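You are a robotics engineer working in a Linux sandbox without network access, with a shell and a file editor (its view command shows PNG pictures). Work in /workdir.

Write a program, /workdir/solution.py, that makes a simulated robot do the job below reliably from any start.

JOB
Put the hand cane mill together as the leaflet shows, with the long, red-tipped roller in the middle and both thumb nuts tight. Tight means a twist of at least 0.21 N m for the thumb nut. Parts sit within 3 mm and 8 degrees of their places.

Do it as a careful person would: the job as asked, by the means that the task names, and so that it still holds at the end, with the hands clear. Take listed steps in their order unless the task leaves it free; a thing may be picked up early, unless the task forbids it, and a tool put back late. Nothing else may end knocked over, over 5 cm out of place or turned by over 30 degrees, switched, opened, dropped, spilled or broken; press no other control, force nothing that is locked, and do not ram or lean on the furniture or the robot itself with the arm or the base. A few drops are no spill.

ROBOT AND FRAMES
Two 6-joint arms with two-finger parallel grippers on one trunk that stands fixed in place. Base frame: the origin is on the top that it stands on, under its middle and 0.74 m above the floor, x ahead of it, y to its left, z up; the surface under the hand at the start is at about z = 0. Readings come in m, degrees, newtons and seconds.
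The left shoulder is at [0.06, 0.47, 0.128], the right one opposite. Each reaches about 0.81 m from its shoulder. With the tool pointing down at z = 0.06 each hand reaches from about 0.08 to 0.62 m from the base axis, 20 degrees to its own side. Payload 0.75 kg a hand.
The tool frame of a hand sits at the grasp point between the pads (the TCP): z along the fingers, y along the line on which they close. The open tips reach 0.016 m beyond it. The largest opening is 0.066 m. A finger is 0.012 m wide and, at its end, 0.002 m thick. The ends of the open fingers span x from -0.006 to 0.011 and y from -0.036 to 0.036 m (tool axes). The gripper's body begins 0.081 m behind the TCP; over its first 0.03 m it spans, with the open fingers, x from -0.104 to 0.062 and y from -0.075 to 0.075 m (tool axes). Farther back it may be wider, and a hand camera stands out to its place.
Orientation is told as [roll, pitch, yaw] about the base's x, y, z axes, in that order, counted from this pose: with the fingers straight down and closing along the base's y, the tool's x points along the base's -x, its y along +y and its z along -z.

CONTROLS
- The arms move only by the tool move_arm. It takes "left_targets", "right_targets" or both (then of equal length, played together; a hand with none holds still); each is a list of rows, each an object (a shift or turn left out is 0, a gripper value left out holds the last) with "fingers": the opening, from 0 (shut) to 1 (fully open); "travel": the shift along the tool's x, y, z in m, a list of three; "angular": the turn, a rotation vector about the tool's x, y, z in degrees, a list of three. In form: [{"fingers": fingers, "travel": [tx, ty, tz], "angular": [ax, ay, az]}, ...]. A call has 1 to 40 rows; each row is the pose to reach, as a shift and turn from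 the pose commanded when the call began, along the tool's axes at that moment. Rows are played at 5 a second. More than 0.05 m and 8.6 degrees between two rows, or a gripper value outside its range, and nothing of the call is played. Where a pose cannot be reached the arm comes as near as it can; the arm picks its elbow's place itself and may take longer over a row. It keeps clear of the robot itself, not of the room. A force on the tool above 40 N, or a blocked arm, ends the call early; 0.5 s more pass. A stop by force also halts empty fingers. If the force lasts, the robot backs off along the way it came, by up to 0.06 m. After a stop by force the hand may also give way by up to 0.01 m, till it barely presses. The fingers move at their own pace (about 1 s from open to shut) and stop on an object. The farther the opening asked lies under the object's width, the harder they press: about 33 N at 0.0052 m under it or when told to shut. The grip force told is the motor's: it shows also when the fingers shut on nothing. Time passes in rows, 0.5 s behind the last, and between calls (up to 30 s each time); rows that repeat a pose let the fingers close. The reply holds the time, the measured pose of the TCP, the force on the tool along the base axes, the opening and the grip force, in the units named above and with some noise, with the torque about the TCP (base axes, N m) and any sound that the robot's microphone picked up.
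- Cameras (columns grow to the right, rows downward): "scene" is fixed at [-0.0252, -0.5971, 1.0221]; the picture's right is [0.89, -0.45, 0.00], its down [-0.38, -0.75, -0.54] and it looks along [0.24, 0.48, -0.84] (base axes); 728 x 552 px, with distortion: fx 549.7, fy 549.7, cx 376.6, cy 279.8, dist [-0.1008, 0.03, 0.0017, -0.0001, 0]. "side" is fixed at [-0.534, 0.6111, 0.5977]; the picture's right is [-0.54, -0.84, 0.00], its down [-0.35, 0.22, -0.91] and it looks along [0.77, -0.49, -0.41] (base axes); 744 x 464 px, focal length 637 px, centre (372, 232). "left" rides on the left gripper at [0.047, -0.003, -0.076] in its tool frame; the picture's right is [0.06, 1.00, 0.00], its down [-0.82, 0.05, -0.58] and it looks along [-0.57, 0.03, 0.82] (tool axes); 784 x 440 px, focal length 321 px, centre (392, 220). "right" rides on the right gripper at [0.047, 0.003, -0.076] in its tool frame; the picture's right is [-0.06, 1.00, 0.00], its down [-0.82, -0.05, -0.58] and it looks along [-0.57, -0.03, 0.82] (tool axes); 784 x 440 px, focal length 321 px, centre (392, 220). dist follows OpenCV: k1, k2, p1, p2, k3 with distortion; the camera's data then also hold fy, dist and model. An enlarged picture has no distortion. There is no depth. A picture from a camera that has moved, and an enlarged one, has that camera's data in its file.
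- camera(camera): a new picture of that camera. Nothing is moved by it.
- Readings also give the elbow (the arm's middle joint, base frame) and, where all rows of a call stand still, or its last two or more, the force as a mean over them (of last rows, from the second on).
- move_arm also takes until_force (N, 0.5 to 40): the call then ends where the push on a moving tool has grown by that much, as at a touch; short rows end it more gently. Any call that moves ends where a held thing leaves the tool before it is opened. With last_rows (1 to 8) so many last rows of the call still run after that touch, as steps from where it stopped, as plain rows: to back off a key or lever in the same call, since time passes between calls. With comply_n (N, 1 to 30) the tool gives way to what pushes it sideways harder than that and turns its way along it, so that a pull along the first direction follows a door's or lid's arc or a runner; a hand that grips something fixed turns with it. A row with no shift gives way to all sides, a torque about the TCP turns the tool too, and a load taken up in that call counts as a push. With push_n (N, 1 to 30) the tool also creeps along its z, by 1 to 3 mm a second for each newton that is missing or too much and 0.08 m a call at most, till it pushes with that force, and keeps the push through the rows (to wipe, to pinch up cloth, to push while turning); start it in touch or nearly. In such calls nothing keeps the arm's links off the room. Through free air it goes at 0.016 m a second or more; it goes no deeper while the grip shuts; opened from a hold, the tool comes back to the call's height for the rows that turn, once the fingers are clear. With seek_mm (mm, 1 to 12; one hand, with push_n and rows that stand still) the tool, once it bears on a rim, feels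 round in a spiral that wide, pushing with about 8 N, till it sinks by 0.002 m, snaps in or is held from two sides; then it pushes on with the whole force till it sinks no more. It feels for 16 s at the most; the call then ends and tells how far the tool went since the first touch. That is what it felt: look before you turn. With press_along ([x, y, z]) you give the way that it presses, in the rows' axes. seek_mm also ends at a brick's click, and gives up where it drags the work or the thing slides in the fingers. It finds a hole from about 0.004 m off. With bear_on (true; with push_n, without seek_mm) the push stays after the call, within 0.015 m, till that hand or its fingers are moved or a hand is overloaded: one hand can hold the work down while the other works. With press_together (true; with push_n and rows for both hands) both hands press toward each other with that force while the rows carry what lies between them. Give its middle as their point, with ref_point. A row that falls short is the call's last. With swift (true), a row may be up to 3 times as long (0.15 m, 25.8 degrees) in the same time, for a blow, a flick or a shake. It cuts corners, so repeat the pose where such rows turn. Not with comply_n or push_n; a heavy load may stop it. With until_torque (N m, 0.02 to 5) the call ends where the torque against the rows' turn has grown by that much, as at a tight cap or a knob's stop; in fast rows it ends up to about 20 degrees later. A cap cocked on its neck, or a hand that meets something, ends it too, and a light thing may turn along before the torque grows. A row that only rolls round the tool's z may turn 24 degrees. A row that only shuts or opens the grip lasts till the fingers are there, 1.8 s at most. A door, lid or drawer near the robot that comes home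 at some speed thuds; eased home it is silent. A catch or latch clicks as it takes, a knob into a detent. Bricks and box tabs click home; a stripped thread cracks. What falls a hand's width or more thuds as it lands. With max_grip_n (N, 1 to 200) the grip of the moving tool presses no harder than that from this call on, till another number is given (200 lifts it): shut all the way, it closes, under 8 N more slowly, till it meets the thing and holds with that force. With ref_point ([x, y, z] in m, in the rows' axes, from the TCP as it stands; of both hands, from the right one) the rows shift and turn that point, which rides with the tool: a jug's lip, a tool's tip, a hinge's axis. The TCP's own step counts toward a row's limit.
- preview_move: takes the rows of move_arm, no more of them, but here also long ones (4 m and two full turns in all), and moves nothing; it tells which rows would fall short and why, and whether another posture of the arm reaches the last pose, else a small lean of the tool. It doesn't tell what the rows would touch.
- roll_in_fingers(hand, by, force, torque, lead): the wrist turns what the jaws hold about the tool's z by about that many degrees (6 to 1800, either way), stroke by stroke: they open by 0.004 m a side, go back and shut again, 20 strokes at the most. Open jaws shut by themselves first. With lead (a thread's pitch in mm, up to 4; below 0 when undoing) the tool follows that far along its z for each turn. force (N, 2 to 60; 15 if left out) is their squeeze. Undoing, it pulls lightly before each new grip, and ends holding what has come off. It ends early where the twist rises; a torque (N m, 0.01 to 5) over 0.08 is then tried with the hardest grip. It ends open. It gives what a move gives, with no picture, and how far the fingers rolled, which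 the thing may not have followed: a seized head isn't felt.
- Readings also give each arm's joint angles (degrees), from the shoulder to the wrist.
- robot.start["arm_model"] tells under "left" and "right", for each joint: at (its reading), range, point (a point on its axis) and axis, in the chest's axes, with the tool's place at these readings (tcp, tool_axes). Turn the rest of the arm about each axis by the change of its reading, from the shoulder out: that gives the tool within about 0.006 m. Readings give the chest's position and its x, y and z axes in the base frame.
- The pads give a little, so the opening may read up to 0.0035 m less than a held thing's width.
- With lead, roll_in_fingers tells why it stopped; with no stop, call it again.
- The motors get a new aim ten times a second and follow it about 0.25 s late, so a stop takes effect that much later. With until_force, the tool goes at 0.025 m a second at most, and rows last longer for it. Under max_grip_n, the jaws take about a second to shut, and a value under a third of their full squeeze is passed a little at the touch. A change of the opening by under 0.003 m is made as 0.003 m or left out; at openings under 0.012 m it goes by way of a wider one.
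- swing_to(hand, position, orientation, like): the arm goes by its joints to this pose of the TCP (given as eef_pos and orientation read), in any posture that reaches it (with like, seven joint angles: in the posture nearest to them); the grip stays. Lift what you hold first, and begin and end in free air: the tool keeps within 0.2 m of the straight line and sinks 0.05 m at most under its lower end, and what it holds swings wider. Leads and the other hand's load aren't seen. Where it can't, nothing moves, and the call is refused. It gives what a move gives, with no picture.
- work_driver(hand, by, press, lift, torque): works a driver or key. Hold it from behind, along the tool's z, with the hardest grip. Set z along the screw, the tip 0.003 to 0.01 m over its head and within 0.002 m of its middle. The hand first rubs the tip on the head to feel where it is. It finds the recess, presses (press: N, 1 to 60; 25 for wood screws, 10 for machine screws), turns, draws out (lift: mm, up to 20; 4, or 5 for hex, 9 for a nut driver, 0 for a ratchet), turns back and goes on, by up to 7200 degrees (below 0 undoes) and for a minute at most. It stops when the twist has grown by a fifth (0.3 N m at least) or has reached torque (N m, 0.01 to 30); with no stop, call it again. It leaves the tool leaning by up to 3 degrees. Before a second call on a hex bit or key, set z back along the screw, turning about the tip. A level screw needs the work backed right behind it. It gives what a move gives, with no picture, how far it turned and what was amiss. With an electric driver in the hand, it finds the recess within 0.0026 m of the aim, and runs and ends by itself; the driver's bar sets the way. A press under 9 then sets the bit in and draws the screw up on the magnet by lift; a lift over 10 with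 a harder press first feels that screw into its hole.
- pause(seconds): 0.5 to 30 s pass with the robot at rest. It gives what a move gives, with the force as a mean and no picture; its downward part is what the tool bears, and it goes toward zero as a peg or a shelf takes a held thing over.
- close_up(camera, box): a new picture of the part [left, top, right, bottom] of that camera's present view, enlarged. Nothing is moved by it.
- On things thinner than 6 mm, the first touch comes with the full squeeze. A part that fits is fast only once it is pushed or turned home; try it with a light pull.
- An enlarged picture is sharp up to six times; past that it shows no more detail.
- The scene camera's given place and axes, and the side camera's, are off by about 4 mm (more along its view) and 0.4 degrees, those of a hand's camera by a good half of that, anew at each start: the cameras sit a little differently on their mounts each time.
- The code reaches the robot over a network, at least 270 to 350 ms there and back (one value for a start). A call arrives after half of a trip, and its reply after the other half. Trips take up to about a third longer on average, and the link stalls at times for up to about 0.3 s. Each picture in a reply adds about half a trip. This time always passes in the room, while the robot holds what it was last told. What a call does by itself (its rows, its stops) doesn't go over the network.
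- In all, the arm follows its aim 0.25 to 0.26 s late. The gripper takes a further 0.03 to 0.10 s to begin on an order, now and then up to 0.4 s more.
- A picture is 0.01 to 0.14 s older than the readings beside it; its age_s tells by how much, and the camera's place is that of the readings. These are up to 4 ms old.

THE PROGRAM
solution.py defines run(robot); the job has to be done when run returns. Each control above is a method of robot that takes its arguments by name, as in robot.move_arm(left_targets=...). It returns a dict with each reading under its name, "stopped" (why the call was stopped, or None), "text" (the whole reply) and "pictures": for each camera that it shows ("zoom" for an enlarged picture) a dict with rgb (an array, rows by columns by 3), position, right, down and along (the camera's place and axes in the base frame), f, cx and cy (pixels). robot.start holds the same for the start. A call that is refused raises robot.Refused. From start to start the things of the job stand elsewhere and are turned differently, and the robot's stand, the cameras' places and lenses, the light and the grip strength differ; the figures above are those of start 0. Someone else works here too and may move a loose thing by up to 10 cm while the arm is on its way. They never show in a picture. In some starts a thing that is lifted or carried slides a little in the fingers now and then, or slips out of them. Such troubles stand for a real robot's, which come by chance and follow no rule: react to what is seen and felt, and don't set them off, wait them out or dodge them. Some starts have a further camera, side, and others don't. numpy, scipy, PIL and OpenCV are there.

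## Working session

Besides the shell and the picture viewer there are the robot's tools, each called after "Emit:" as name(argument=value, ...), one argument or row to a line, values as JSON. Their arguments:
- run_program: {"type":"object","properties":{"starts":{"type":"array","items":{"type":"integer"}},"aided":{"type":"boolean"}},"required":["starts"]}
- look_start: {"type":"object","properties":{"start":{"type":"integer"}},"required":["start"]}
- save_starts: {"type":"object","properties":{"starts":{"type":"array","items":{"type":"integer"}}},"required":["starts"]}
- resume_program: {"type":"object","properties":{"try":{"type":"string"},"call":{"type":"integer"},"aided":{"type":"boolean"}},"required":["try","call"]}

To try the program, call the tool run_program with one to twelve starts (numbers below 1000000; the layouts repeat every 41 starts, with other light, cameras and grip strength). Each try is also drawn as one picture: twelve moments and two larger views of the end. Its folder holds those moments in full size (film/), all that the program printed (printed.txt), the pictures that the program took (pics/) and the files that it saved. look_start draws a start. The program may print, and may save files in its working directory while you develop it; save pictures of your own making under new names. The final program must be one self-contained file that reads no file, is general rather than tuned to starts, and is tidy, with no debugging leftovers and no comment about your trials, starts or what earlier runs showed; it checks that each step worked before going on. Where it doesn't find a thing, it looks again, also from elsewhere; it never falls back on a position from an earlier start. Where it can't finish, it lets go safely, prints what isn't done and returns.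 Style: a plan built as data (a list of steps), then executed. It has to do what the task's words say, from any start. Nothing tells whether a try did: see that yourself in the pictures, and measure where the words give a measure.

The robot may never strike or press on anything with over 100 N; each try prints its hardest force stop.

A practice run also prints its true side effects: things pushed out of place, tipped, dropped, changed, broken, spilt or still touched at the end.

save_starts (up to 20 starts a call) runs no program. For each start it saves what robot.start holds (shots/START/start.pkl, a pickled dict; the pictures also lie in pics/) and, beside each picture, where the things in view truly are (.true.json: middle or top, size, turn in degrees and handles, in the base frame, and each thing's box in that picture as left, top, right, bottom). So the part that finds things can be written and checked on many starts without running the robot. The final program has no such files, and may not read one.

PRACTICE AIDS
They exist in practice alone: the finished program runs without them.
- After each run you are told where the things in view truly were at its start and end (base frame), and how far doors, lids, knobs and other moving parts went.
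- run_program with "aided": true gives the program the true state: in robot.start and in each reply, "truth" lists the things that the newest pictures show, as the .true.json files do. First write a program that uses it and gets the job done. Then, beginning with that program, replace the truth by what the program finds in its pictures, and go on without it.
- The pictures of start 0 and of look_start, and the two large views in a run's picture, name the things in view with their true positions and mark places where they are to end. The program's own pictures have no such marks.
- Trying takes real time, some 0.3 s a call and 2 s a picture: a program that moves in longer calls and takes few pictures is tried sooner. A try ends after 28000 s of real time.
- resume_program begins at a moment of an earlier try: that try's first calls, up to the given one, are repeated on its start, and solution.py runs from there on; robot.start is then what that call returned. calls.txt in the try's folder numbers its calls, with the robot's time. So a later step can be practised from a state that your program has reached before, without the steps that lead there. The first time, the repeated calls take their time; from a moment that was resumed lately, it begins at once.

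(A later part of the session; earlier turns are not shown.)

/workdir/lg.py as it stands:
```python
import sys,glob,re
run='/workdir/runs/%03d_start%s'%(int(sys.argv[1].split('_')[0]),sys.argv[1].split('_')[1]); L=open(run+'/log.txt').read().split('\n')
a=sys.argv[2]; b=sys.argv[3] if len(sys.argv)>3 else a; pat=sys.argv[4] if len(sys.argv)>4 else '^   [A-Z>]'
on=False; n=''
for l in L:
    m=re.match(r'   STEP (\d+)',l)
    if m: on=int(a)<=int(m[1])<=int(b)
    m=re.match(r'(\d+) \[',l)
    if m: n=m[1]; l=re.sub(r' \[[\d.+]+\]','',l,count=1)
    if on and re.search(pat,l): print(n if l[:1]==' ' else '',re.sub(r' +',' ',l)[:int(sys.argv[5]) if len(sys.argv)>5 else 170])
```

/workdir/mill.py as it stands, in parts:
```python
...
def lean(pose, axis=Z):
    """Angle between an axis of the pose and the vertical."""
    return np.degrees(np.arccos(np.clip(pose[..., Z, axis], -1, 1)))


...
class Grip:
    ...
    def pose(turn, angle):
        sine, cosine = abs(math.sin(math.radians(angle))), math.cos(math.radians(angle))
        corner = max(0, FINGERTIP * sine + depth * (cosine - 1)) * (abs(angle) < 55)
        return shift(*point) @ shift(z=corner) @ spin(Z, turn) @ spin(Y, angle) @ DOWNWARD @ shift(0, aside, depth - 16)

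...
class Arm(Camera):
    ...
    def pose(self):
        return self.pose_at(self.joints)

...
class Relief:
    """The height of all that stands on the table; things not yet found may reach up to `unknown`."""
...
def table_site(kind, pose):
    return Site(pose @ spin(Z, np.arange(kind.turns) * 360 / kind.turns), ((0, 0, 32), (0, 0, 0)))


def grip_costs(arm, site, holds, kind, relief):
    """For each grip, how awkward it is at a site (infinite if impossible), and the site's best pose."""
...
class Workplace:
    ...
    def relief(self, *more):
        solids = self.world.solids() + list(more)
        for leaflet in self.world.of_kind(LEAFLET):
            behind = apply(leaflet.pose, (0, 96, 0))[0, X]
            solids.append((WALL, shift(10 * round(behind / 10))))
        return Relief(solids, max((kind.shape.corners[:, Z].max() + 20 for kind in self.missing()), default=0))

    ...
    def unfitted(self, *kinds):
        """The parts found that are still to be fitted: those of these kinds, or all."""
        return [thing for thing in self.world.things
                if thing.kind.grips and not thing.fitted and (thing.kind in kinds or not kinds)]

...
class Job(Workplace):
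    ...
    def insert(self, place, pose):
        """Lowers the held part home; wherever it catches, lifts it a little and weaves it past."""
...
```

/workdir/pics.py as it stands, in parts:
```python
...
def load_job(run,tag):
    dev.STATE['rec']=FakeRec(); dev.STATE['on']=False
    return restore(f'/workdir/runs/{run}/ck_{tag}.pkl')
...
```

```bash
cd /workdir && cat src/6_search.py src/5_world.py
```

```text
# ---------------------------------------------------------------- searching the table

TABLE = (-40, 740, -820, 840)   # the part of it that the arms can get at
HOPELESS = 0.12                 # mean rough fit under which a pose is given up


class Raster:
    """Many poses that a thing may have, each a turn at a spot, and how well pictures bear them out."""

    def __init__(self, kind, turns, spots, slack):
        self.kind, self.turns, self.spots, self.slack = kind, turns, spots, slack
        self.total = np.zeros(np.broadcast_shapes(turns.shape[:2], (1, len(spots))), np.float32)
        self.views = np.zeros_like(self.total)

    @classmethod
    def covering(cls, kind, rest, spots):
        """All the ways in which a thing may lie on one of its sides at these spots."""
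        span = 360 if 1 < lean(rest) < 179 else kind.period
        count = int(math.radians(span) * sweep(kind, rest) / (2 * leeway(kind))) + 1
        return cls(kind, spin(Z, span * (np.arange(count)[:, None] / count - 0.5)) @ rest, spots, leeway(kind))

    def finer(self):
        """A raster round the best poses of this one."""
        best = self.best(400)
        step = 0.55 * self.slack
        grid = np.mgrid[-1:2, -1:2, 0:1].reshape(3, -1).T * step
        spots = (best[:, None, :3, 3] + grid).reshape(-1, 3)
        turns = np.repeat(shift(*-best[:, :3, 3].T) @ best, len(grid), 0)
        angles = np.arange(-1, 2)[:, None] * math.degrees(1.2 * step / sweep(self.kind, turns[0]))
        return Raster(self.kind, spin(Z, angles) @ turns, spots, self.slack / 2.5)

    def poses(self, turn, spot):
        poses = np.broadcast_to(self.turns, self.total.shape + (4, 4))[turn, spot]
        poses[:, :3, 3] += self.spots[spot]
        return poses

    def score(self, picture, blockers):
        """Adds a picture's evidence, passing over the poses that earlier ones have ruled out."""
        back = inverse(picture.view)
        points = apply(back, self.spots + apply(self.turns[0, 0], self.kind.shape.middle) * (0, 0, 1))
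        alive = self.total >= HOPELESS * (self.views - 0.8)
        seen = alive.any(0) & picture.shows(points, 12) & (points[:, Z] < self.kind.shape.radius * picture.focal / 10)
        seen[seen] = ~hidden(points[seen], blockers)
        steepness = np.abs(points @ back[:3, Z]) / np.linalg.norm(points, axis=1)
        for rows in batches(np.argwhere(seen & alive), 30000):
            turn, spot = rows.T
            scores, shares = rough_fits(picture, self.kind.shape, back @ self.poses(turn, spot), self.slack)
            self.total[turn, spot] += steepness[spot] * np.maximum(scores, 0)
            self.views[turn, spot] += steepness[spot] * shares

    def best(self, count):
        scores = self.total / (self.views + 1)
        poses = self.poses(scores.argmax(0), np.arange(len(self.spots)))
        return leaders(self.kind.shape, poses, scores.max(0), min(25, self.kind.shape.radius / 3), count)


def leeway(kind):
    return np.clip(kind.shape.radius / 16, 2.5, 6)


def likely_spots(kind, region, relief, pictures, highest):
    """A grid over the level ground of a region, thinned to where these pictures show the kind's colour."""
    step = 1.5 * leeway(kind)
    spots = np.mgrid[region[0]:region[1]:step, region[2]:region[3]:step].reshape(2, -1).T
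    spots = np.c_[spots, relief.floor(spots)]
    spots = spots[(spots[:, Z] <= highest) & (Relief([(STAND, IDENTITY)]).room(spots) > 10)]
    if kind.hue is None:
        return spots
    votes = np.zeros(len(spots))
    ring = np.insert(circle(np.clip(kind.shape.radius / 6, 11, 30), 6), Z, 15, 1)
    for picture in pictures:
        back, tint = inverse(picture.view), picture.tinted(kind.hue)
        for rows in batches(np.flatnonzero(picture.shows(apply(back, spots))), 20000):
            votes[rows] += sample(tint, picture.pixels(apply(back, spots[rows, None] + ring))).max(1) - 0.25
    return spots[votes >= 0]


def sweep(kind, rest):
    """How far a thing reaches out from the spot on which it rests."""
    return np.linalg.norm((kind.shape.corners @ rest[:3, :3].T + rest[:3, 3])[:, :2], axis=1).max()


def candidates(world, pictures, rasters, count, close=False):
    """Things that the pictures may show, the likeliest first."""
    rasters = [raster for raster in rasters if len(raster.spots)]
    for finer in (False, True):
        rasters = [raster.finer() if finer else raster for raster in rasters]
        for picture in pictures:
            blockers = world.blockers(picture)
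            for raster in rasters:
                raster.score(picture, blockers)
    trial, supports, chosen = world.scratch(), {}, {}
    for raster in rasters:
        guesses = (Thing(raster.kind, pose) for pose in raster.best(40))
        for guess in itertools.islice(itertools.filterfalse(world.occupied, guesses), count):
            trial.doubt(guess, spread((raster.slack + 1, raster.slack + 1, 0.3), (0.2, 0.2, 4)))
            supports[guess] = []
            chosen[guess] = sorted(pictures, key=lambda picture: -world.prominence(picture, guess))[:4]
    for picture in pictures:
        for guess, found in supports.items():
            if picture in chosen[guess]:
                result = trial.observe(picture, guess, close, alone=True)
                if result.length > 50:
                    found.append(result.support)
    for guess, found in supports.items():
        guess.clarity = sum(found) / (len(found) + 0.15) - 0.03 * (not guess.upright)
    return sorted(supports, key=lambda guess: guess.kind.seen - guess.clarity)
# ---------------------------------------------------------------- what is known

ON_TABLE = spread((3, 3, 0.1), (0.1, 0.1, 3))
IN_HAND = spread((2.5, 1, 3), (1.2, 3, 3))     # in the tool's axes
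CREDIT = 0.25   # the share of the usual support that a match may lack when it is right where it is expected


class Thing:
    def __init__(self, kind, pose):
        self.kind, self.pose = kind, pose
        self.in_hand = None     # its pose in the tool's frame, while it is held
        self.clarity = 0        # the support with which it was found, or the best since it was taken up
        self.fitted = False
        self.misses = 0         # pictures in a row that should have shown it and did not

    @property
    def middle(self):
        return apply(self.pose, self.kind.shape.middle)[0]

    @property
    def upright(self):
        return lean(self.pose) < 10

    def correct(self, change):
        self.pose = nudge(self.pose, change)


class World:
    """A Kalman filter over the errors of arms and cameras and the poses of things."""

    def __init__(self, cameras):
        self.covariance, self.slots, self.things = np.zeros((0, 0)), {}, []
        for camera in cameras:
            camera.errors = np.zeros(len(camera.doubt))
            self.doubt(camera, camera.doubt)

    def scratch(self):
        """A copy in which guesses can be tried out."""
        other = World([])
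        other.covariance, other.slots, other.things = self.covariance.copy(), dict(self.slots), self.things
        return other

    def doubt(self, member, deviations):
        """Sets aside how sure the filter was of a camera or thing."""
        if member not in self.slots:
            self.slots[member] = slice(len(self.covariance), len(self.covariance) + len(deviations))
            self.covariance = block_diag(self.covariance, np.eye(len(deviations)))
        slot = self.slots[member]
        self.covariance[slot], self.covariance[:, slot] = 0, 0
        self.covariance[slot, slot] = np.diag(deviations ** 2)

    def add(self, thing, deviations=ON_TABLE):
        self.things.append(thing)
        self.doubt(thing, deviations)
        return thing

    def of_kind(self, kind):
        return [thing for thing in self.things if thing.kind is kind]

    def solids(self, but=None):
        """The (shape, pose) of all that is not in a hand."""
        return [(STAND, IDENTITY)] + [(thing.kind.shape, thing.pose) for thing in self.things
                                      if thing is not but and thing.in_hand is None]

    def occupied(self, guess):
        """Whether known things take up the room that a guess needs."""
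        points, volumes = guess.kind.shape.core
        taken = np.any([(apply(inverse(pose) @ guess.pose, points) @ planes[:, :3].T + planes[:, 3] < 0).all(1)
                        for shape, pose in self.solids() for planes in shape.planes], axis=0)
        return np.average(taken, weights=volumes) > 0.15

    def blockers(self, picture, but=None):
        back = inverse(picture.view)
        return [(shape, back @ pose) for shape, pose in self.solids(but)] + picture.blockers

    def expect(self, picture, thing):
        """A thing's pose in the camera's frame, its rates of change and its covariance."""
        view = picture.view
        axes, carry = np.kron(np.eye(2), view[:3, :3].T), np.eye(6)
        carry[:3, 3:] = np.cross(thing.pose[:3, 3] - view[:3, 3], np.eye(3))
        rates = np.zeros((6, len(self.covariance)))
        rates[:, self.slots[picture.camera]] = -axes @ carry @ picture.view_rates
        rates[:, self.slots[thing]] = axes
        noise = carry @ np.diag(spread(0.15, 0.04) ** 2) @ carry.T + np.diag(spread(0.1, 0.15) ** 2)
        return inverse(view) @ thing.pose, rates, rates @ self.covariance @ rates.T + axes @ noise @ axes.T

    def observe(self, picture, thing, thorough=False, alone=False, trusting=False):
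        """Matches a thing, if `thorough` in all its variants, and learns from a sound match.

        With `alone` it learns about that thing only; if `trusting`, it gives CREDIT.
        """
        pose, rates, covariance = self.expect(picture, thing)
        blockers = self.blockers(picture, thing)
        found, variant = max(((match(picture, thing.kind, pose @ variant, covariance, blockers), variant)
                              for variant in (thing.kind.variants if thorough else [IDENTITY])), key=lambda pair: pair[0].merit)
        found.support += CREDIT * thing.kind.seen * (trusting and found.surprise < 1.8)
        if found.sound:
            thing.pose, thing.misses = thing.pose @ variant, 0
            gain = self.covariance @ rates.T @ inverse(covariance)
            if alone:
                gain *= np.isin(np.arange(len(gain)), np.r_[self.slots[thing]])[:, None]
            after = inverse(inverse(covariance) + found.information)
            self.covariance -= gain @ (covariance - after) @ gain.T
            change = gain @ twist_from(pose @ variant, found.pose)
            for member in [thing] if alone else self.slots:
                member.correct(change[self.slots[member]])
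        return found

    def prominence(self, picture, thing):
        """Pixels of edge that a thing should show."""
        pose = inverse(picture.view) @ thing.pose
        if not picture.shows(apply(pose, thing.kind.shape.corners)).any():
            return 0
        return Outline(picture, thing.kind.shape, pose, self.blockers(picture, thing), 40).length

    def learn(self, picture, but=None):
        """Takes the things in a picture as landmarks, and notes those that are not there."""
        slot = self.slots[picture.camera]
        self.covariance[slot, slot] += np.diag((0.005 * picture.camera.doubt) ** 2)
        sizes = {thing: self.prominence(picture, thing) for thing in self.things
                 if thing.in_hand is None and thing is not but and thing.kind not in (LEAFLET, BLOCK)}
        for thing in sorted(sizes, key=lambda thing: (thing.kind is not BASE, -sizes[thing]))[:6]:
            if sizes[thing] > 80:
                found = self.observe(picture, thing)
                thing.misses += found.length > 150 and found.support < 0.5 * thing.kind.seen

    def measure_load(self, picture):
        """Measures how a held part sits in the fingers, which it may have slid in."""
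        arm = picture.camera
        part, tool = arm.load, inverse(arm.mount)
        shape, axes = part.kind.shape, np.kron(np.eye(2), tool[:3, :3])
        blockers = [blocker for blocker in self.blockers(picture) if blocker is not picture.blockers[LOAD]]

        def fit(pose):
            return match(picture, part.kind, pose, axes @ np.diag(IN_HAND ** 2) @ axes.T, blockers)

        found = fit(tool @ part.in_hand)
        slid = not found.sound or found.surprise > 1.5
        if slid or found.support < 0.88 * part.clarity:
            far = min(48, shape.radius)
            x, z, angle = np.mgrid[-far:far:2, -12:far / 2:2, -45:46:2.5].reshape(3, -1)
            poses = tool @ shift(x, 0, z + 11) @ spin(Y, angle) @ shift(z=-11) @ part.in_hand
            others = map(fit, leaders(shape, poses, rough_fits(picture, shape, poses, 1.5)[0], 5, 6))
            bar = found.support + (0.04 if slid and found.sound else 0.08)
            found = max((other for other in others if other.sound and other.length > 200 and other.support > bar),
                        key=lambda other: other.support, default=found)
        clarity = max(found.support, part.clarity)
        found.support += CREDIT * part.kind.seen * (found.surprise < 1)
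        if found.sound:
            picture.blockers[LOAD], part.clarity = (shape, found.pose), clarity
            self.learn(picture)
            part.in_hand = arm.mount @ found.pose
        return found.sound
```

```bash
cd /workdir && python3 lg.py 46_47 15 15 '^(   (CHOOSE|>|CARRY|WEAVE|LOAD|SEATED|ADD|FORGET)|Try)' 150 | head -120; cat runs/046_start47/printed.txt | tail -20
```

```text
604  CHOOSE bronze bush [194. 447. 16.] 180/-174 left angle 135 w 20 tilt 45
614  LOAD True [-1.8 -1.62 -0.82 0.26 0.91 0.35] gap 19.8
616  LOAD True [-1.67 -1.57 -1.26 0.63 -0.33 0.36] gap 19.8
619  LOAD True [-1.4 -1.5 -0.8 -0.14 -1.09 -0.32] gap 19.8
620  CARRY [480. 511. 27.] miss [-0.5 0.6 -0.5]
621  CARRY [480. 511. 19.] miss [0.2 0.3 1. ]
622  CARRY [480. 511. 13.] miss [-0.9 0.5 -0.2]
625  FORGET bronze bush [480. 511. 15.]
637  ADD bronze bush [479. 514. 13.] 69/90
637  CHOOSE bronze bush [479. 505. 10.] 69/90 left angle 37 w 30 tilt 32
646  LOAD True [ 1.73 -0.96 0.96 0.01 0.12 0.07] gap 28.9
648  LOAD True [ 1.94 -1.37 0.66 1.05 -0.54 -0.84] gap 28.9
653  LOAD True [ 2.77 -1.43 0.09 0.84 -1.17 -0.66] gap 28.9
654  CARRY [302.1 -50.3 153.6] miss [ 0. -0. -6.1]
655  CARRY [302. -50. 153.6] miss [ 0. -0. -2.3]
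656  CARRY [301.8 -49.9 153.6] miss [-0.7 -0.9 2.4]
657  CARRY [301.9 -49.5 153.5] miss [ 0.1 0.6 -0.7]
658  CARRY [301.9 -49.8 153.5] miss [-0.8 0.6 -1.7]
659  CARRY [301.8 -49.8 142.5] miss [ 1.1 0.9 -1. ]
660  CARRY [301.7 -49.9 130.5] miss [ 0.8 -0.3 -1.2]
661  CARRY [301.6 -50. 118.3] miss [ 2.5 -1. 3.4]
662  CARRY [301.6 -50.1 110.8] miss [ 2.7 -2.3 11.3]
663  LOAD True [ -4.14 -1.21 -20.09 4.39 -11.66 -3.68] gap 28.9
663  > Trying to fit the right bush: the bronze bush will not go home
670  LOAD False [ -4.14 -1.21 -20.09 4.39 -11.66 -3.68] gap 28.9
671  CARRY [350. 171. 27.] miss [ 2.8 -0.9 -0.6]
672  CARRY [349.9 171. 19. ] miss [ 0.8 -0.2 0.8]
673  CARRY [349.9 171. 19. ] miss [-0.2 0.2 -0.2]
674  CARRY [350. 171. 13.] miss [-0.1 -0.5 0.7]
677  FORGET bronze bush [350. 171. 15.]
689  ADD bronze bush [350. 158. 13.] 69/87
689  CHOOSE bronze bush [350. 149. 10.] 69/87 left angle 37 w 30 tilt 32
698  LOAD True [ 0.63 -0.96 2.37 -0.14 -0.28 -0.07] gap 28.6
700  LOAD True [ 0.8 -0.99 2.27 -0.67 -0.49 0.39] gap 28.6
705  LOAD True [ 0.63 -0.82 1.93 -0.91 -1.76 0.61] gap 28.6
706  CARRY [301.8 -50.3 153.7] miss [-1.4 1.4 -3.9]
707  CARRY [302.1 -50. 153.6] miss [ 1.1 1.1 -2.3]
708  CARRY [301.9 -49.8 153.6] miss [-0.7 -1.2 2.5]
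709  CARRY [301.9 -49.5 153.5] miss [-0. 0.3 0.1]
710  CARRY [301.8 -49.8 142.5] miss [0.4 0.2 1. ]
711  CARRY [301.8 -49.9 132.6] miss [-0.8 1.7 -0.8]
712  CARRY [301.7 -50. 120.8] miss [-0.3 0.6 1.3]
713  CARRY [301.6 -50.1 111.1] miss [ 1.5 -1.7 10.2]
714  LOAD True [-3.09 -0.68 1.46 0.43 -8.15 -0.54] gap 28.6
715  CARRY [301.7 -50. 124.8] miss [ 1.1 0.1 -0.4]
716  CARRY [301.6 -50. 124.8] miss [0. 0.2 0.7]
717  > Trying to fit the right bush: left arm stopped: stopped in row 17 (left hand): the held thing left the tool; the commanded pose is now the measured
719  > Trying to fit the right bush: left arm stopped: stopped in row 11 (left hand): the held thing left the tool; the commanded pose is now the measured
720  FORGET bronze bush [305. -48. 171.]
819  > Trying to fit the right bush: cannot find a bronze bush
883  > Trying to fit the right bush: cannot find a bronze bush
957  > Trying to fit the right bush: cannot find a bronze bush
1020  > Trying to fit the right bush: cannot find a bronze bush
1093  > Trying to fit the right bush: cannot find a bronze bush
Trying to fit the right bush: the bronze bush will not go home
Trying to fit the right bush: left arm stopped: stopped in row 17 (left hand): the held thing left the tool; the commanded pose is now the measured one
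Trying to fit the right bush: left arm stopped: stopped in row 11 (left hand): the held thing left the tool; the commanded pose is now the measured one
Trying to fit the right bush: cannot find a bronze bush
Trying to fit the right bush: cannot find a bronze bush
Trying to fit the right bush: cannot find a bronze bush
Trying to fit the right bush: cannot find a bronze bush
Trying to fit the right bush: cannot find a bronze bush
OVERTIME
1112 calls cpu 234 MB 340
```

```bash
cd /workdir && python3 lg.py 46_65 2 2 '^(   (CHOOSE|>|ADD|FORGET)|Try)' 150 | head -30; python3 lg.py 46_65 16 18 '^(   (CHOOSE|>|ADD|FORGET)|Try)' 150 | head -40; ls runs/046_start65 runs/046_start65/film | head -60; cat pics.py
```

```text
622  CHOOSE gear [154. 60. -0.] 0/20 left angle 7 w 27 tilt 7
626  CHOOSE gear [154. 60. -0.] 0/50 left angle 7 w 27 tilt 7
637  > Trying to fit the middle gear: left arm stopped: stopped in row 17 (left hand): the held thing left the tool; the commanded pose is now the measure
638  FORGET gear [237. 68. 161.]
657  ADD gear [155. 83. 11.] 180/-174
657  CHOOSE gear [ 178. -151. -0.] 0/5 right angle 7 w 27 tilt 7
661  CHOOSE gear [ 329. -394. -0.] 0/-13 right angle 7 w 27 tilt 7
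685  CHOOSE gear [170. -9. -0.] 0/120 left angle 7 w 27 tilt 7
724  CHOOSE gear [ 178. -151. -0.] 0/20 right angle 7 w 27 tilt 7
749  CHOOSE gear [169. -10. -0.] 0/120 left angle 7 w 27 tilt 7
786  > Trying to fit the right gear: cannot get at a gear
789  > Trying to fit the right gear: cannot get at a gear
792  > Trying to fit the right gear: cannot get at a gear
795  > Trying to fit the right gear: cannot get at a gear
798  > Trying to fit the right gear: cannot get at a gear
801  > Trying to fit the right gear: cannot get at a gear
804  > Trying to fit the right gear: cannot get at a gear
807  > Trying to fit the right gear: cannot get at a gear
810  > Trying to fit the right gear: cannot get at a gear
runs/046_start65:
calls.txt
ck_1.pkl
ck_10.pkl
ck_11.pkl
ck_12.pkl
ck_13.pkl
ck_14.pkl
ck_15.pkl
ck_16.pkl
ck_17.pkl
ck_2.pkl
ck_3.pkl
ck_4.pkl
ck_5.pkl
ck_6.pkl
ck_7.pkl
ck_8.pkl
ck_9.pkl
ck_fail.pkl
film
film.png
log.txt
ov
pics
play.txt
printed.txt
solution.py

runs/046_start65/film:
00_0s.png
01_55s.png
02_104s.png
03_233s.png
04_378s.png
05_570s.png
06_784s.png
07_968s.png
08_1200s.png
09_1560s.png
10_1846s.png
11_2164s.png
"""pictures of a run, as Picture objects calibrated by a checkpoint"""
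import dev,re,json,glob
from dev import *
class FakeRec:
    def log(s,*a): pass
    n=0
    class Refused(Exception): pass
def load_job(run,tag):
    dev.STATE['rec']=FakeRec(); dev.STATE['on']=False
    return restore(f'/workdir/runs/{run}/ck_{tag}.pkl')
def index(run):
    """call number -> (file stem, camera, gaps)"""
    files=sorted(f[:-5] for f in glob.glob(f'/workdir/runs/{run}/pics/*.json') if not f.split('/')[-1].startswith('000') and 'true' not in f)
    files.sort(key=lambda f:int(f.split('/')[-1].split('_')[0]))
    out={}; gap={'l':66,'r':66}; k=0
    for l in open(f'/workdir/runs/{run}/log.txt'):
        mm=re.match(r'(\d+) \[\S+ (\w+) t=\S+ (\w+)?',l)
        if not mm: continue
        g=re.search(r' ([lr]) \[.* gap ([\d.]+)',l)
        if g: gap[g[1]]=float(g[2])
        if mm[2] in('camera','close_up'): out[int(mm[1])]=(files[k],mm[3],dict(gap),mm[2]); k+=1
    return out
def picture(job,entry):
    stem,name,gap,_=entry; d=json.load(open(stem+'.json')); d['rgb']=cv2.imread(stem+'.png')[...,::-1].copy()
    cam=next(c for c in job.arms+job.cameras if c.name==name); bl=[]
    if isinstance(cam,Arm):
        bl=[(FINGER,inverse(cam.mount)@p) for p in finger_poses(gap[name[0]])]
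    return Picture(cam,d,bl)
def parked_picture(job,entry):
    p=picture(job,entry)
    for a in job.arms: a.joints=PARKED.copy(); a.gap=66
    if not isinstance(p.camera,Arm):
        back=inverse(p.view); p.blockers=[(s,back@q) for a in job.arms for s,q in a.solids()]
    return p
def survey_pictures(run,job):
    """the pictures of the first search of the table"""
    ix=index(run); L=open(f'/workdir/runs/{run}/log.txt').read().split('\n'); n=0; s1=e=None
    for l in L:
        if l[:1].isdigit(): n=int(l.split()[0])
        if l.startswith('   STEP 1'): s1=n
        if s1 and 'CANDS' in l: e=n; break
    cal=[c for c in ix if c<=s1 and ix[c][1] in('left','right')][-12:]
    return {c:parked_picture(job,ix[c]) for c in cal+[c for c in ix if s1<c<=e and (ix[c][1] in('left','right') or ix[c][3]=='close_up')]}
```

```bash
cd /workdir && cat src/2_shapes.py
```

```text
# ---------------------------------------------------------------- shapes

EDGE_STEP = 0.75


def circle(radius, count, at=(0, 0), phase=0):
    angle = np.radians(phase + np.arange(count) * 360 / count)
    return np.c_[np.cos(angle), np.sin(angle)] * np.reshape(radius, (-1, 1)) + at


def rectangle(x0, x1, y0, y1):
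    return np.array([[x0, y0], [x1, y0], [x1, y1], [x0, y1]], float)


class Shape:
    """The edges that a thing shows in pictures, and the convex solids that it fills."""

    def __init__(self):
        self.marks = np.zeros((0, 7))   # point, direction and weight of each bit of edge
        self.grain = np.zeros((0, 7))   # the same of a texture, whose edges have no exact place
        self.walls = []                 # upright cylinders, whose outline depends on the view
        self.solids = []

    def line(self, a, b, weight=1):
        self.marks = np.r_[self.marks, self.stroke(a, b, weight)]
        return self

    @staticmethod
    def stroke(a, b, weight):
        along = np.subtract(b, a)
        length = np.linalg.norm(along)
        count = max(1, round(length / EDGE_STEP))
        points = a + np.outer((np.arange(count) + 0.5) / count, along)
        return np.c_[points, np.tile([*along / length, weight], (count, 1))]

    def loop(self, corners, z, weight=1):
        for a, b in zip(corners, np.roll(corners, -1, 0)):
            self.line([*a, z], [*b, z], weight)
        return self

    def ring(self, radius, z, at=(0, 0), weight=1):
        return self.loop(circle(radius, round(2 * np.pi * radius / EDGE_STEP), at), z, weight)

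    def hull(self, points):
        self.solids.append(ConvexHull(points))
        return self

    def prism(self, corners, z0, z1):
        return self.hull([[*corner, z] for corner in corners for z in (z0, z1)])

    def drum(self, radius, z0, z1, at=(0, 0), weight=1):
        if weight:
            self.walls.append((np.array(at), radius, z0, z1, weight))
        return self.prism(circle(radius, 16, at), z0, z1)

    def edges(self, eye):
        marks = [self.marks]
        for at, radius, z0, z1, weight in self.walls:
            x, y = eye[:2] - at
            if math.hypot(x, y) > 1.15 * radius:
                for side in (1, -1):
                    angle = math.atan2(y, x) + side * math.acos(radius / math.hypot(x, y))
                    foot = at + radius * np.array([math.cos(angle), math.sin(angle)])
                    marks.append(self.stroke([*foot, z0], [*foot, z1], weight))
        return np.concatenate(marks)

    def planes(self):
        return [np.unique(solid.equations.round(6), axis=0) for solid in self.solids]

    def corners(self):
        return np.concatenate([solid.points for solid in self.solids])

    def core(self):
        """Points well inside, and the volume that each stands for."""
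        return (np.concatenate([0.6 * solid.points + 0.4 * solid.points.mean(0) for solid in self.solids]),
                [solid.volume / solid.npoints for solid in self.solids for _ in solid.points])

    def middle(self):
        return (self.corners.min(0) + self.corners.max(0)) / 2

    def radius(self):
        return distance(self.corners, self.middle).max()

    @functools.cache
    def skin(self, spacing):
        """Points all over the surface."""
        points = []
        for solid in self.solids:
            for a, b, c in solid.points[solid.simplices]:
                count = int(2 * max(distance(a, b), distance(a, c)) / spacing) + 2
                u, v = np.mgrid[0:1:count * 1j, 0:1:count * 1j].reshape(2, -1, 1)
                points.append((a + u * (b - a) + v * (c - a))[(u + v)[:, 0] < 1.001])
        points = np.concatenate(points)
        chosen = np.unique(np.round(points / spacing), axis=0, return_index=True)[1]
        return np.r_[self.corners, points[chosen]]


def pierce(planes, origins, directions):
    """Where rays enter and leave a convex solid; they miss it if they leave first."""
    outside = planes[:, :3] @ np.reshape(origins, (-1, 3)).T + planes[:, 3:] + 0.05
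    rate = planes[:, :3] @ np.reshape(directions, (-1, 3)).T + 1e-9
    crossing = -outside / rate
    return np.where(rate < 0, crossing, -np.inf).max(0), np.where(rate > 0, crossing, np.inf).min(0)


PITCH, STUD_Y, STUD_TOP = 49.5, 105, 139.3
BEARING_TOP, ROLLER_SEAT, TUBE_SEAT, PLATE_SEAT, PLATE_TOP = 36, 21, 30, 109, 121
BUSH_SEAT, GEAR_SEAT, CRANK_SEAT = 109, 127, 149
SHORT_ROLLER, LONG_ROLLER = 128.5, 149.5


def add_flange(shape, top, at=(0, 0)):
    shape.ring(15, top - 0.3, at).ring(8.55, top, at).ring(7.45, top - 1.6, at, 0.5)
    return shape.ring(15, top - 6, at, 0.5).drum(15, top - 6, top - 1.4, at)


def base_shape():
    shape = Shape()
    for y in (-PITCH, 0, PITCH):
        add_flange(shape, BEARING_TOP, (0, y)).ring(21, 30, (0, y), 0.7).drum(21, 16, 30, (0, y), 0.5)
    for side in (-1, 1):
        stud = (0, side * STUD_Y)
        shape.ring(15, 29.8, stud, 0.7).drum(15, 16, 29.8, stud, 0.5).ring(3.15, STUD_TOP, stud)
        shape.drum(4, 30, 119, stud).drum(4, 119, STUD_TOP - 1, stud, 0).ring(4.65, 10.6, (0, side * 147.2))
        tab = [[x, side * y, 7.7] for x, y in ((-11.7, 137), (-11.7, 156.8), (11.7, 156.8), (11.7, 137))]
        for a, b in zip(tab, tab[1:]):
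            shape.line(a, b, 0.3)
        shape.prism(rectangle(-11.7, 11.7, side * 134, side * 156.8), 0, 7.7)
        shape.prism(rectangle(-54.5, 54.5, side * 129.5, side * 134.5), 0, 26.4)
        shape.prism(rectangle(side * 49.5, side * 54.5, -134.5, 134.5), 0, 26.4)
    tray = rectangle(-54.5, 54.5, -134.5, 134.5)
    shape.loop(tray, 26.4, 0.3).loop(tray, 1, 0.2).loop(rectangle(-49.5, 49.5, -129.5, 129.5), 26.4, 0.2)
    return shape.prism(tray, 0, 16).prism(rectangle(-74, -48, -16, 16), 8, 27)


def roller_shape(length):
    shape = Shape().drum(7, 0, 15).ring(7, 1, weight=0.5)
    shape.drum(23.9, 16.3, 83.5).ring(23.5, 16.3).ring(23.5, 84.1)
    shape.drum(7, 84, 104.5).ring(7, 85.8, weight=0.5).ring(7, 105.3, weight=0.5)
    shape.grain = np.concatenate([shape.stroke([*at, 20], [*at, 80], 2) for at in circle(23.9, 16)])
    hexagon = circle(6.5, 6, phase=30)
    shape.loop(circle(4.83, 6, phase=30), length, 2).loop(hexagon, length - 2, 2)
    for corner in hexagon:
        shape.line([*corner, 106], [*corner, length - 2])
    if length == LONG_ROLLER:
        shape.ring(3.36, length + 0.2, weight=3)
    return shape.prism(hexagon, 104, length - 2)


def tube_shape():
    shape = Shape().drum(10, 1.2, 77.8)
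    for z, inward in ((0, 1), (79, -1)):
        shape.ring(10, z).ring(5.7, z).ring(4.45, z + inward, weight=0.5)
    return shape


def plate_shape():
    shape, outline = Shape(), rectangle(-125, 125, -25, 25)
    for z in (0, 12):
        shape.loop(outline, z, 0.6)
        for x, radius in ((-STUD_Y, 4.8), (-PITCH, 10.85), (0, 10.85), (PITCH, 10.85), (STUD_Y, 4.8)):
            shape.ring(radius, z, (x, 0), 1.5)
    return shape.prism(outline, 0, 12)


def nut_shape():
    shape, outline = Shape(), circle(15.05 - 0.9 * np.cos(np.arange(64) * np.pi / 4), 64)
    shape.loop(outline, 16.6).loop(outline, 4.8).ring(4.75, 17, weight=0.4).ring(8.8, 0, weight=0.7).drum(9, 0, 4.8, weight=0)
    return shape.drum(14.1, 4.8, 17, weight=0).prism(circle(15.9, 8, phase=22.5), 7, 15)


def bush_shape():
    shape = add_flange(Shape(), 18).drum(10, 1.4, 12)
    return shape.ring(10, 0.7, weight=0.7).ring(8.5, 0, weight=0.7).ring(10, 12, weight=0.5)


def gear_shape():
    teeth = np.stack([circle(radius, 24, phase=phase) for radius, phase in
                      ((23, -5.2), (25.35, -1.9), (25.35, 1.9), (23, 5.2))], 1).reshape(-1, 2)
    shape, bore = Shape(), circle(6.8, 6, phase=30)
    shape.loop(teeth, 12, 0.5).loop(teeth, 0, 0.3).loop(bore, 22, 3)
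    shape.ring(13.45, 22).ring(13.45, 12, weight=0.5).drum(13.45, 12, 22)
    return shape.drum(23.5, 0, 12, weight=0)


def crank_shape():
    shape, knob = Shape(), (105, 0)
    shape.ring(15, 18).ring(15, 0, weight=0.5).drum(15, 0, 18).loop(circle(6.8, 6, phase=30), 18)
    shape.ring(12.85, 15.5, knob).ring(12.85, 0.5, knob, 0.5).drum(12.85, 0.5, 15.5, knob)
    shape.drum(11.4, 26, 61, knob).drum(9, 15.5, 73, knob, 0)
    for y in (-8.5, 8.5):
        shape.line([15, y, 14.3], [92, y, 14.3]).line([15, y, 4.5], [92, y, 4.5], 0.5)
    return shape.prism(rectangle(10, 95, -8.5, 8.5), 4.5, 14.3)


def block_shape():
    outline = rectangle(-165, 165, -35, 35)
    shape = Shape().loop(outline, 21.7).loop(outline, 0, 0.3).prism(outline, 0, 21.7)
    for x in (-130, -50, 30):
        shape.ring(7.7, 21.7, (x, 0), 3)
    return shape.drum(4, 21, 40, (90, 0), 0).drum(4, 21, 40, (140, 0), 0)


def leaflet_shape():
    """A board that leans back on a prop, with a grid of drawings on it."""
    def on_board(points):
        return apply(shift(0, -96, 1) @ spin(X, 59.1), np.insert(points, Z, 0, -1))

    board = on_board(rectangle(-210, 210, 2, 306))
    shape = Shape().hull(np.r_[board, [[x, 96, 0] for x in (-210, 210)]])
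    rules = ([[(-202, y), (202, y)] for y in (10.4, 98.6, 186, 273.8)]
             + [[(x, 98.6 if abs(x) == 101 else 10.4), (x, 273.8)] for x in (-202, -101, 0, 101, 202)])
    for a, b in [*zip(board, np.roll(board, 1, 0)), *on_board(np.array(rules))]:
        shape.line(a, b)
    return shape


FINGERTIP = 6.5     # half its width


def finger_shape():
    """In the tool's axes, with its pad at y = 0."""
    outline = ((FINGERTIP, 0, 16), (FINGERTIP, 2.5, 16), (29, 0, -45), (29, 24, -48), (24, 0, -81), (24, 29, -70))
    return Shape().hull([[side * x, y, z] for side in (1, -1) for x, y, z in outline])


def palm_shape():
    shape = Shape().prism(rectangle(-28, 28, -76, 76), -104, -78)
    shape.prism(rectangle(33, 63, -12, 12), -100, -68)
    return shape.prism(rectangle(-105, -25, -24, 24), -160, -96).drum(38, -230, -104, weight=0)


def stand_shape():
    """The robot's trunk and the feet of its arms, in the base frame."""
    shape = Shape().hull([[*corner, z] for z, x in ((0, 0), (130, 0), (700, -150))
                          for corner in circle(50, 12, (x, 0))])
    for y in (-470, 470):
        shape.drum(112, 0, 14, (60, y), 0).drum(78, 0, 170, (60, y), 0)
        shape.prism(rectangle(-160, 0, y - 75, y + 75), 0, 65)
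    return shape


FINGER, PALM, STAND = finger_shape(), palm_shape(), stand_shape()
LIMB = Shape().prism(rectangle(-35, 330, -55, 55), -40, 40)
FINISHED_MILL = Shape().prism(rectangle(-32, 32, -132, 132), 0, 155).drum(12, 0, 175, weight=0)
WALL = Shape().prism(rectangle(0, 120, -1300, 1300), 0, 1500)


def finger_poses(gap):
    return [turn @ shift(y=gap / 2) for turn in (IDENTITY, spin(Z, 180))]


@functools.cache
def hand_skin(gap, spacing):
    fingers = [apply(pose, FINGER.skin(spacing * 0.7)) for pose in finger_poses(gap)]
    return np.concatenate(fingers + [PALM.skin(spacing * 1.5)])


# ---------------------------------------------------------------- kinds of things

@dataclass(frozen=True, eq=False)
class Grip:
    pose: np.ndarray        # of the tool, in the part's frame
    width: float
    cost: float = 0
    aside: float = 0        # the hand stands so far off the part's middle, and draws it over as it shuts
    max_lean: float = 180   # a part that leans more would swing round in the fingers


def grips(point, width, depth, angles, turns=(0,), cost=0, aside=0, max_lean=180):
    """Pinches of a point, `depth` short of the fingertips, from several angles off the z axis."""
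    def pose(turn, angle):
        sine, cosine = abs(math.sin(math.radians(angle))), math.cos(math.radians(angle))
        corner = max(0, FINGERTIP * sine + depth * (cosine - 1)) * (abs(angle) < 55)
        return shift(*point) @ shift(z=corner) @ spin(Z, turn) @ spin(Y, angle) @ DOWNWARD @ shift(0, aside, depth - 16)

    return [Grip(pose(turn, angle), width, cost, aside, max_lean)
            for turn in turns for angle in sorted({*angles, *(-a for a in angles)})]


@dataclass(frozen=True, eq=False)
class Kind:
    name: str
    shape: Shape
    rests: tuple = (IDENTITY,)  # the ways in which it can lie on the table, upright first
    grips: tuple = ()
    turns: int = 1              # it fits in so many evenly spaced turns about its z axis
    period: float = 360         # the range of turns in which it has to be looked for
    easy_tilt: float = 20       # a tilt of the tool that is as bad as one more handing on
    seen: float = 0.42          # support from which a match is believed
    hue: float = None           # in degrees, if it has a strong colour
    lengthwise: int = 0         # shifted up to so far along its x axis, it still looks much the same
    play: float = np.inf        # how far it may slide or swing in the fingers and still be carried

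    @property
    def variants(self):
        """The changes of pose to try in a close look, since they change little of what is seen."""
        if 0 < self.period <= 60:
            return spin(Z, np.arange(0, self.period, 12))
        return shift(np.arange(-self.lengthwise, self.lengthwise + 1, 12))


def resting(shape, *angles):
    """Poses of a shape on the table, leaning by these angles, its middle over the origin."""
    poses = []
    for angle in angles:
        pose = spin(Y, angle) @ shift(*-shape.middle)
        poses.append(shift(z=-apply(pose, shape.corners)[:, Z].min()) @ pose)
    return tuple(poses)


FROM_ABOVE, FROM_ASIDE = (0, 7, 14, 21, 29, 37, 45, 51), (45, 60, 75, 90, 105, 120, 135)
RED, AMBER, GREEN = 4, 36, 131


def roller_kind(name, length):
    holds = (grips((0, 0, 98), 14, 8, FROM_ABOVE, max_lean=30) + grips((0, 0, 53), 48, 12, (39, 51, *FROM_ASIDE), cost=0.3)
             + grips((0, 0, 33), 48, 12, (75, 105), cost=3) + grips((0, 0, 71), 48, 12, (45, 75, 105), cost=3))
    return part_kind(name, roller_shape(length), (90,), holds, turns=24, period=60, easy_tilt=30, seen=0.3)


def part_kind(name, shape, leans, holds, **details):
    return Kind(name, shape, (IDENTITY, *resting(shape, *leans)), holds, **details)


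BASE = Kind('base', base_shape(), period=180, hue=GREEN)
BLOCK = Kind('draining block', block_shape(), seen=0.5, hue=AMBER)
LEAFLET = Kind('leaflet', leaflet_shape(), (spin(Z, -90),), period=100)
SHORT, LONG = roller_kind('short roller', SHORT_ROLLER), roller_kind('long roller', LONG_ROLLER)
TUBE = part_kind('spacer tube', tube_shape(), (90,),
                 grips((0, 0, 64), 20, 8, FROM_ABOVE) + grips((0, 0, 42), 20, 6, FROM_ASIDE, cost=0.3),
                 turns=24, period=0, easy_tilt=30, seen=0.38)
PLATE = part_kind('bridge plate', plate_shape(), (),
                  [grip for aside in (0, 5, -5)
                   for grip in grips((0, 0, 7.5), 50, 5, FROM_ABOVE, cost=abs(aside) / 5, aside=aside)],
                  turns=2, period=180, easy_tilt=25, hue=GREEN, lengthwise=96, play=11)
NUT = part_kind('thumb nut', nut_shape(), (90, 180), grips((0, 0, 11.5), 30, 5.5, FROM_ABOVE + FROM_ASIDE),
                turns=8, period=45, seen=0.35)
BUSH = part_kind('bronze bush', bush_shape(), (69, 180),
                 grips((0, 0, 15), 30, 3.5, FROM_ABOVE + FROM_ASIDE) + grips((0, 0, 4), 20, 3, (135,)),
                 turns=24, period=0, hue=AMBER)
GEAR = part_kind('gear', gear_shape(), (90, 180),
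                 grips((0, 0, 18), 27, 3.5, FROM_ABOVE, (0, 15, 30, 45))
                 + grips((0, 0, 6), 50, 1, FROM_ASIDE, (0, 30), cost=0.3), turns=6, period=60)
CRANK = part_kind('crank', crank_shape(), (),
                  grips((38, 0, 9), 17, 5.5, FROM_ABOVE, (0, 180)) + grips((55, 0, 9), 17, 5.5, FROM_ABOVE, (0, 180), 0.4)
                  + grips((0, 0, 11), 30, 6, (0, 14, 29), (-35, 0, 35, 145, 180, 215), 1.5), easy_tilt=30, hue=RED)
```

```bash
cd /workdir && cat > tmp/t65.py <<'EOF'
import sys; sys.path.insert(0,'/workdir')
from pics import *
job=load_job('046_start65','fail')
for t in job.world.things: print(t.kind.name, t.pose[:3,3].round(), round(float(lean(t.pose))), t.fitted)
g=job.unfitted(GEAR)[0]
site=table_site(GEAR,g.pose); rel=job.relief()
for arm in job.arms:
    print(arm.name, [b[:3,3].round() for b in arm.bumps])
    c,p=grip_costs(arm,site,GEAR.grips,GEAR,rel)
    print([(i,round(x,2)) for i,x in enumerate(c) if np.isfinite(x)])
    c,p=grip_costs(arm,site,GEAR.grips,GEAR,Relief([]))
    print('no obstacles',[(i,round(x,2)) for i,x in enumerate(c) if np.isfinite(x)])
EOF
python3 tmp/t65.py; grep -h -E "left the tool|slipped out" runs/0[34]*/printed.txt | sed -E 's/stopped in row.*left the tool.*/LEFT/; s/(left|right|middle) //g' | sort | uniq -c | sort -rn
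```

```text
base [294.  51.   0.] 0 False
draining block [453. 356.  -0.] 0 False
leaflet [632. 117.   0.] 0 False
bridge plate [294.  52. 109.] 0 True
crank [ 383. -191.   -0.] 0 False
gear [295.  51. 127.] 0 True
gear [294. 101. 127.] 0 True
bronze bush [294.   2. 108.] 2 True
bronze bush [295.  51. 109.] 1 True
bronze bush [295. 101. 109.] 1 True
spacer tube [293. -54.  30.] 0 True
spacer tube [294. 156.  31.] 0 True
thumb nut [294. 156. 121.] 0 True
short roller [294. 100.  20.] 0 True
long roller [294.  51.  21.] 0 True
short roller [294.   1.  20.] 0 True
thumb nut [294. -54. 121.] 0 True
gear [154.  83.  22.] 180 False
left [array([237.,  70., 194.])]
[]
no obstacles [(60, np.float64(5.38)), (73, np.float64(5.45)), (74, np.float64(5.37)), (87, np.float64(5.46))]
right []
[(74, np.float64(6.29)), (87, np.float64(6.25))]
no obstacles [(60, np.float64(5.41)), (73, np.float64(5.42)), (74, np.float64(5.4)), (87, np.float64(5.43))]
      5 Trying to fit the bush: arm stopped: LEFT
      4 Trying to fit the roller: arm stopped: LEFT
      3 Trying to fit the gear: arm stopped: LEFT
      2 Trying to make room round the mill: arm stopped: LEFT
      2 Trying to fit the spacer tube: arm stopped: LEFT
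```

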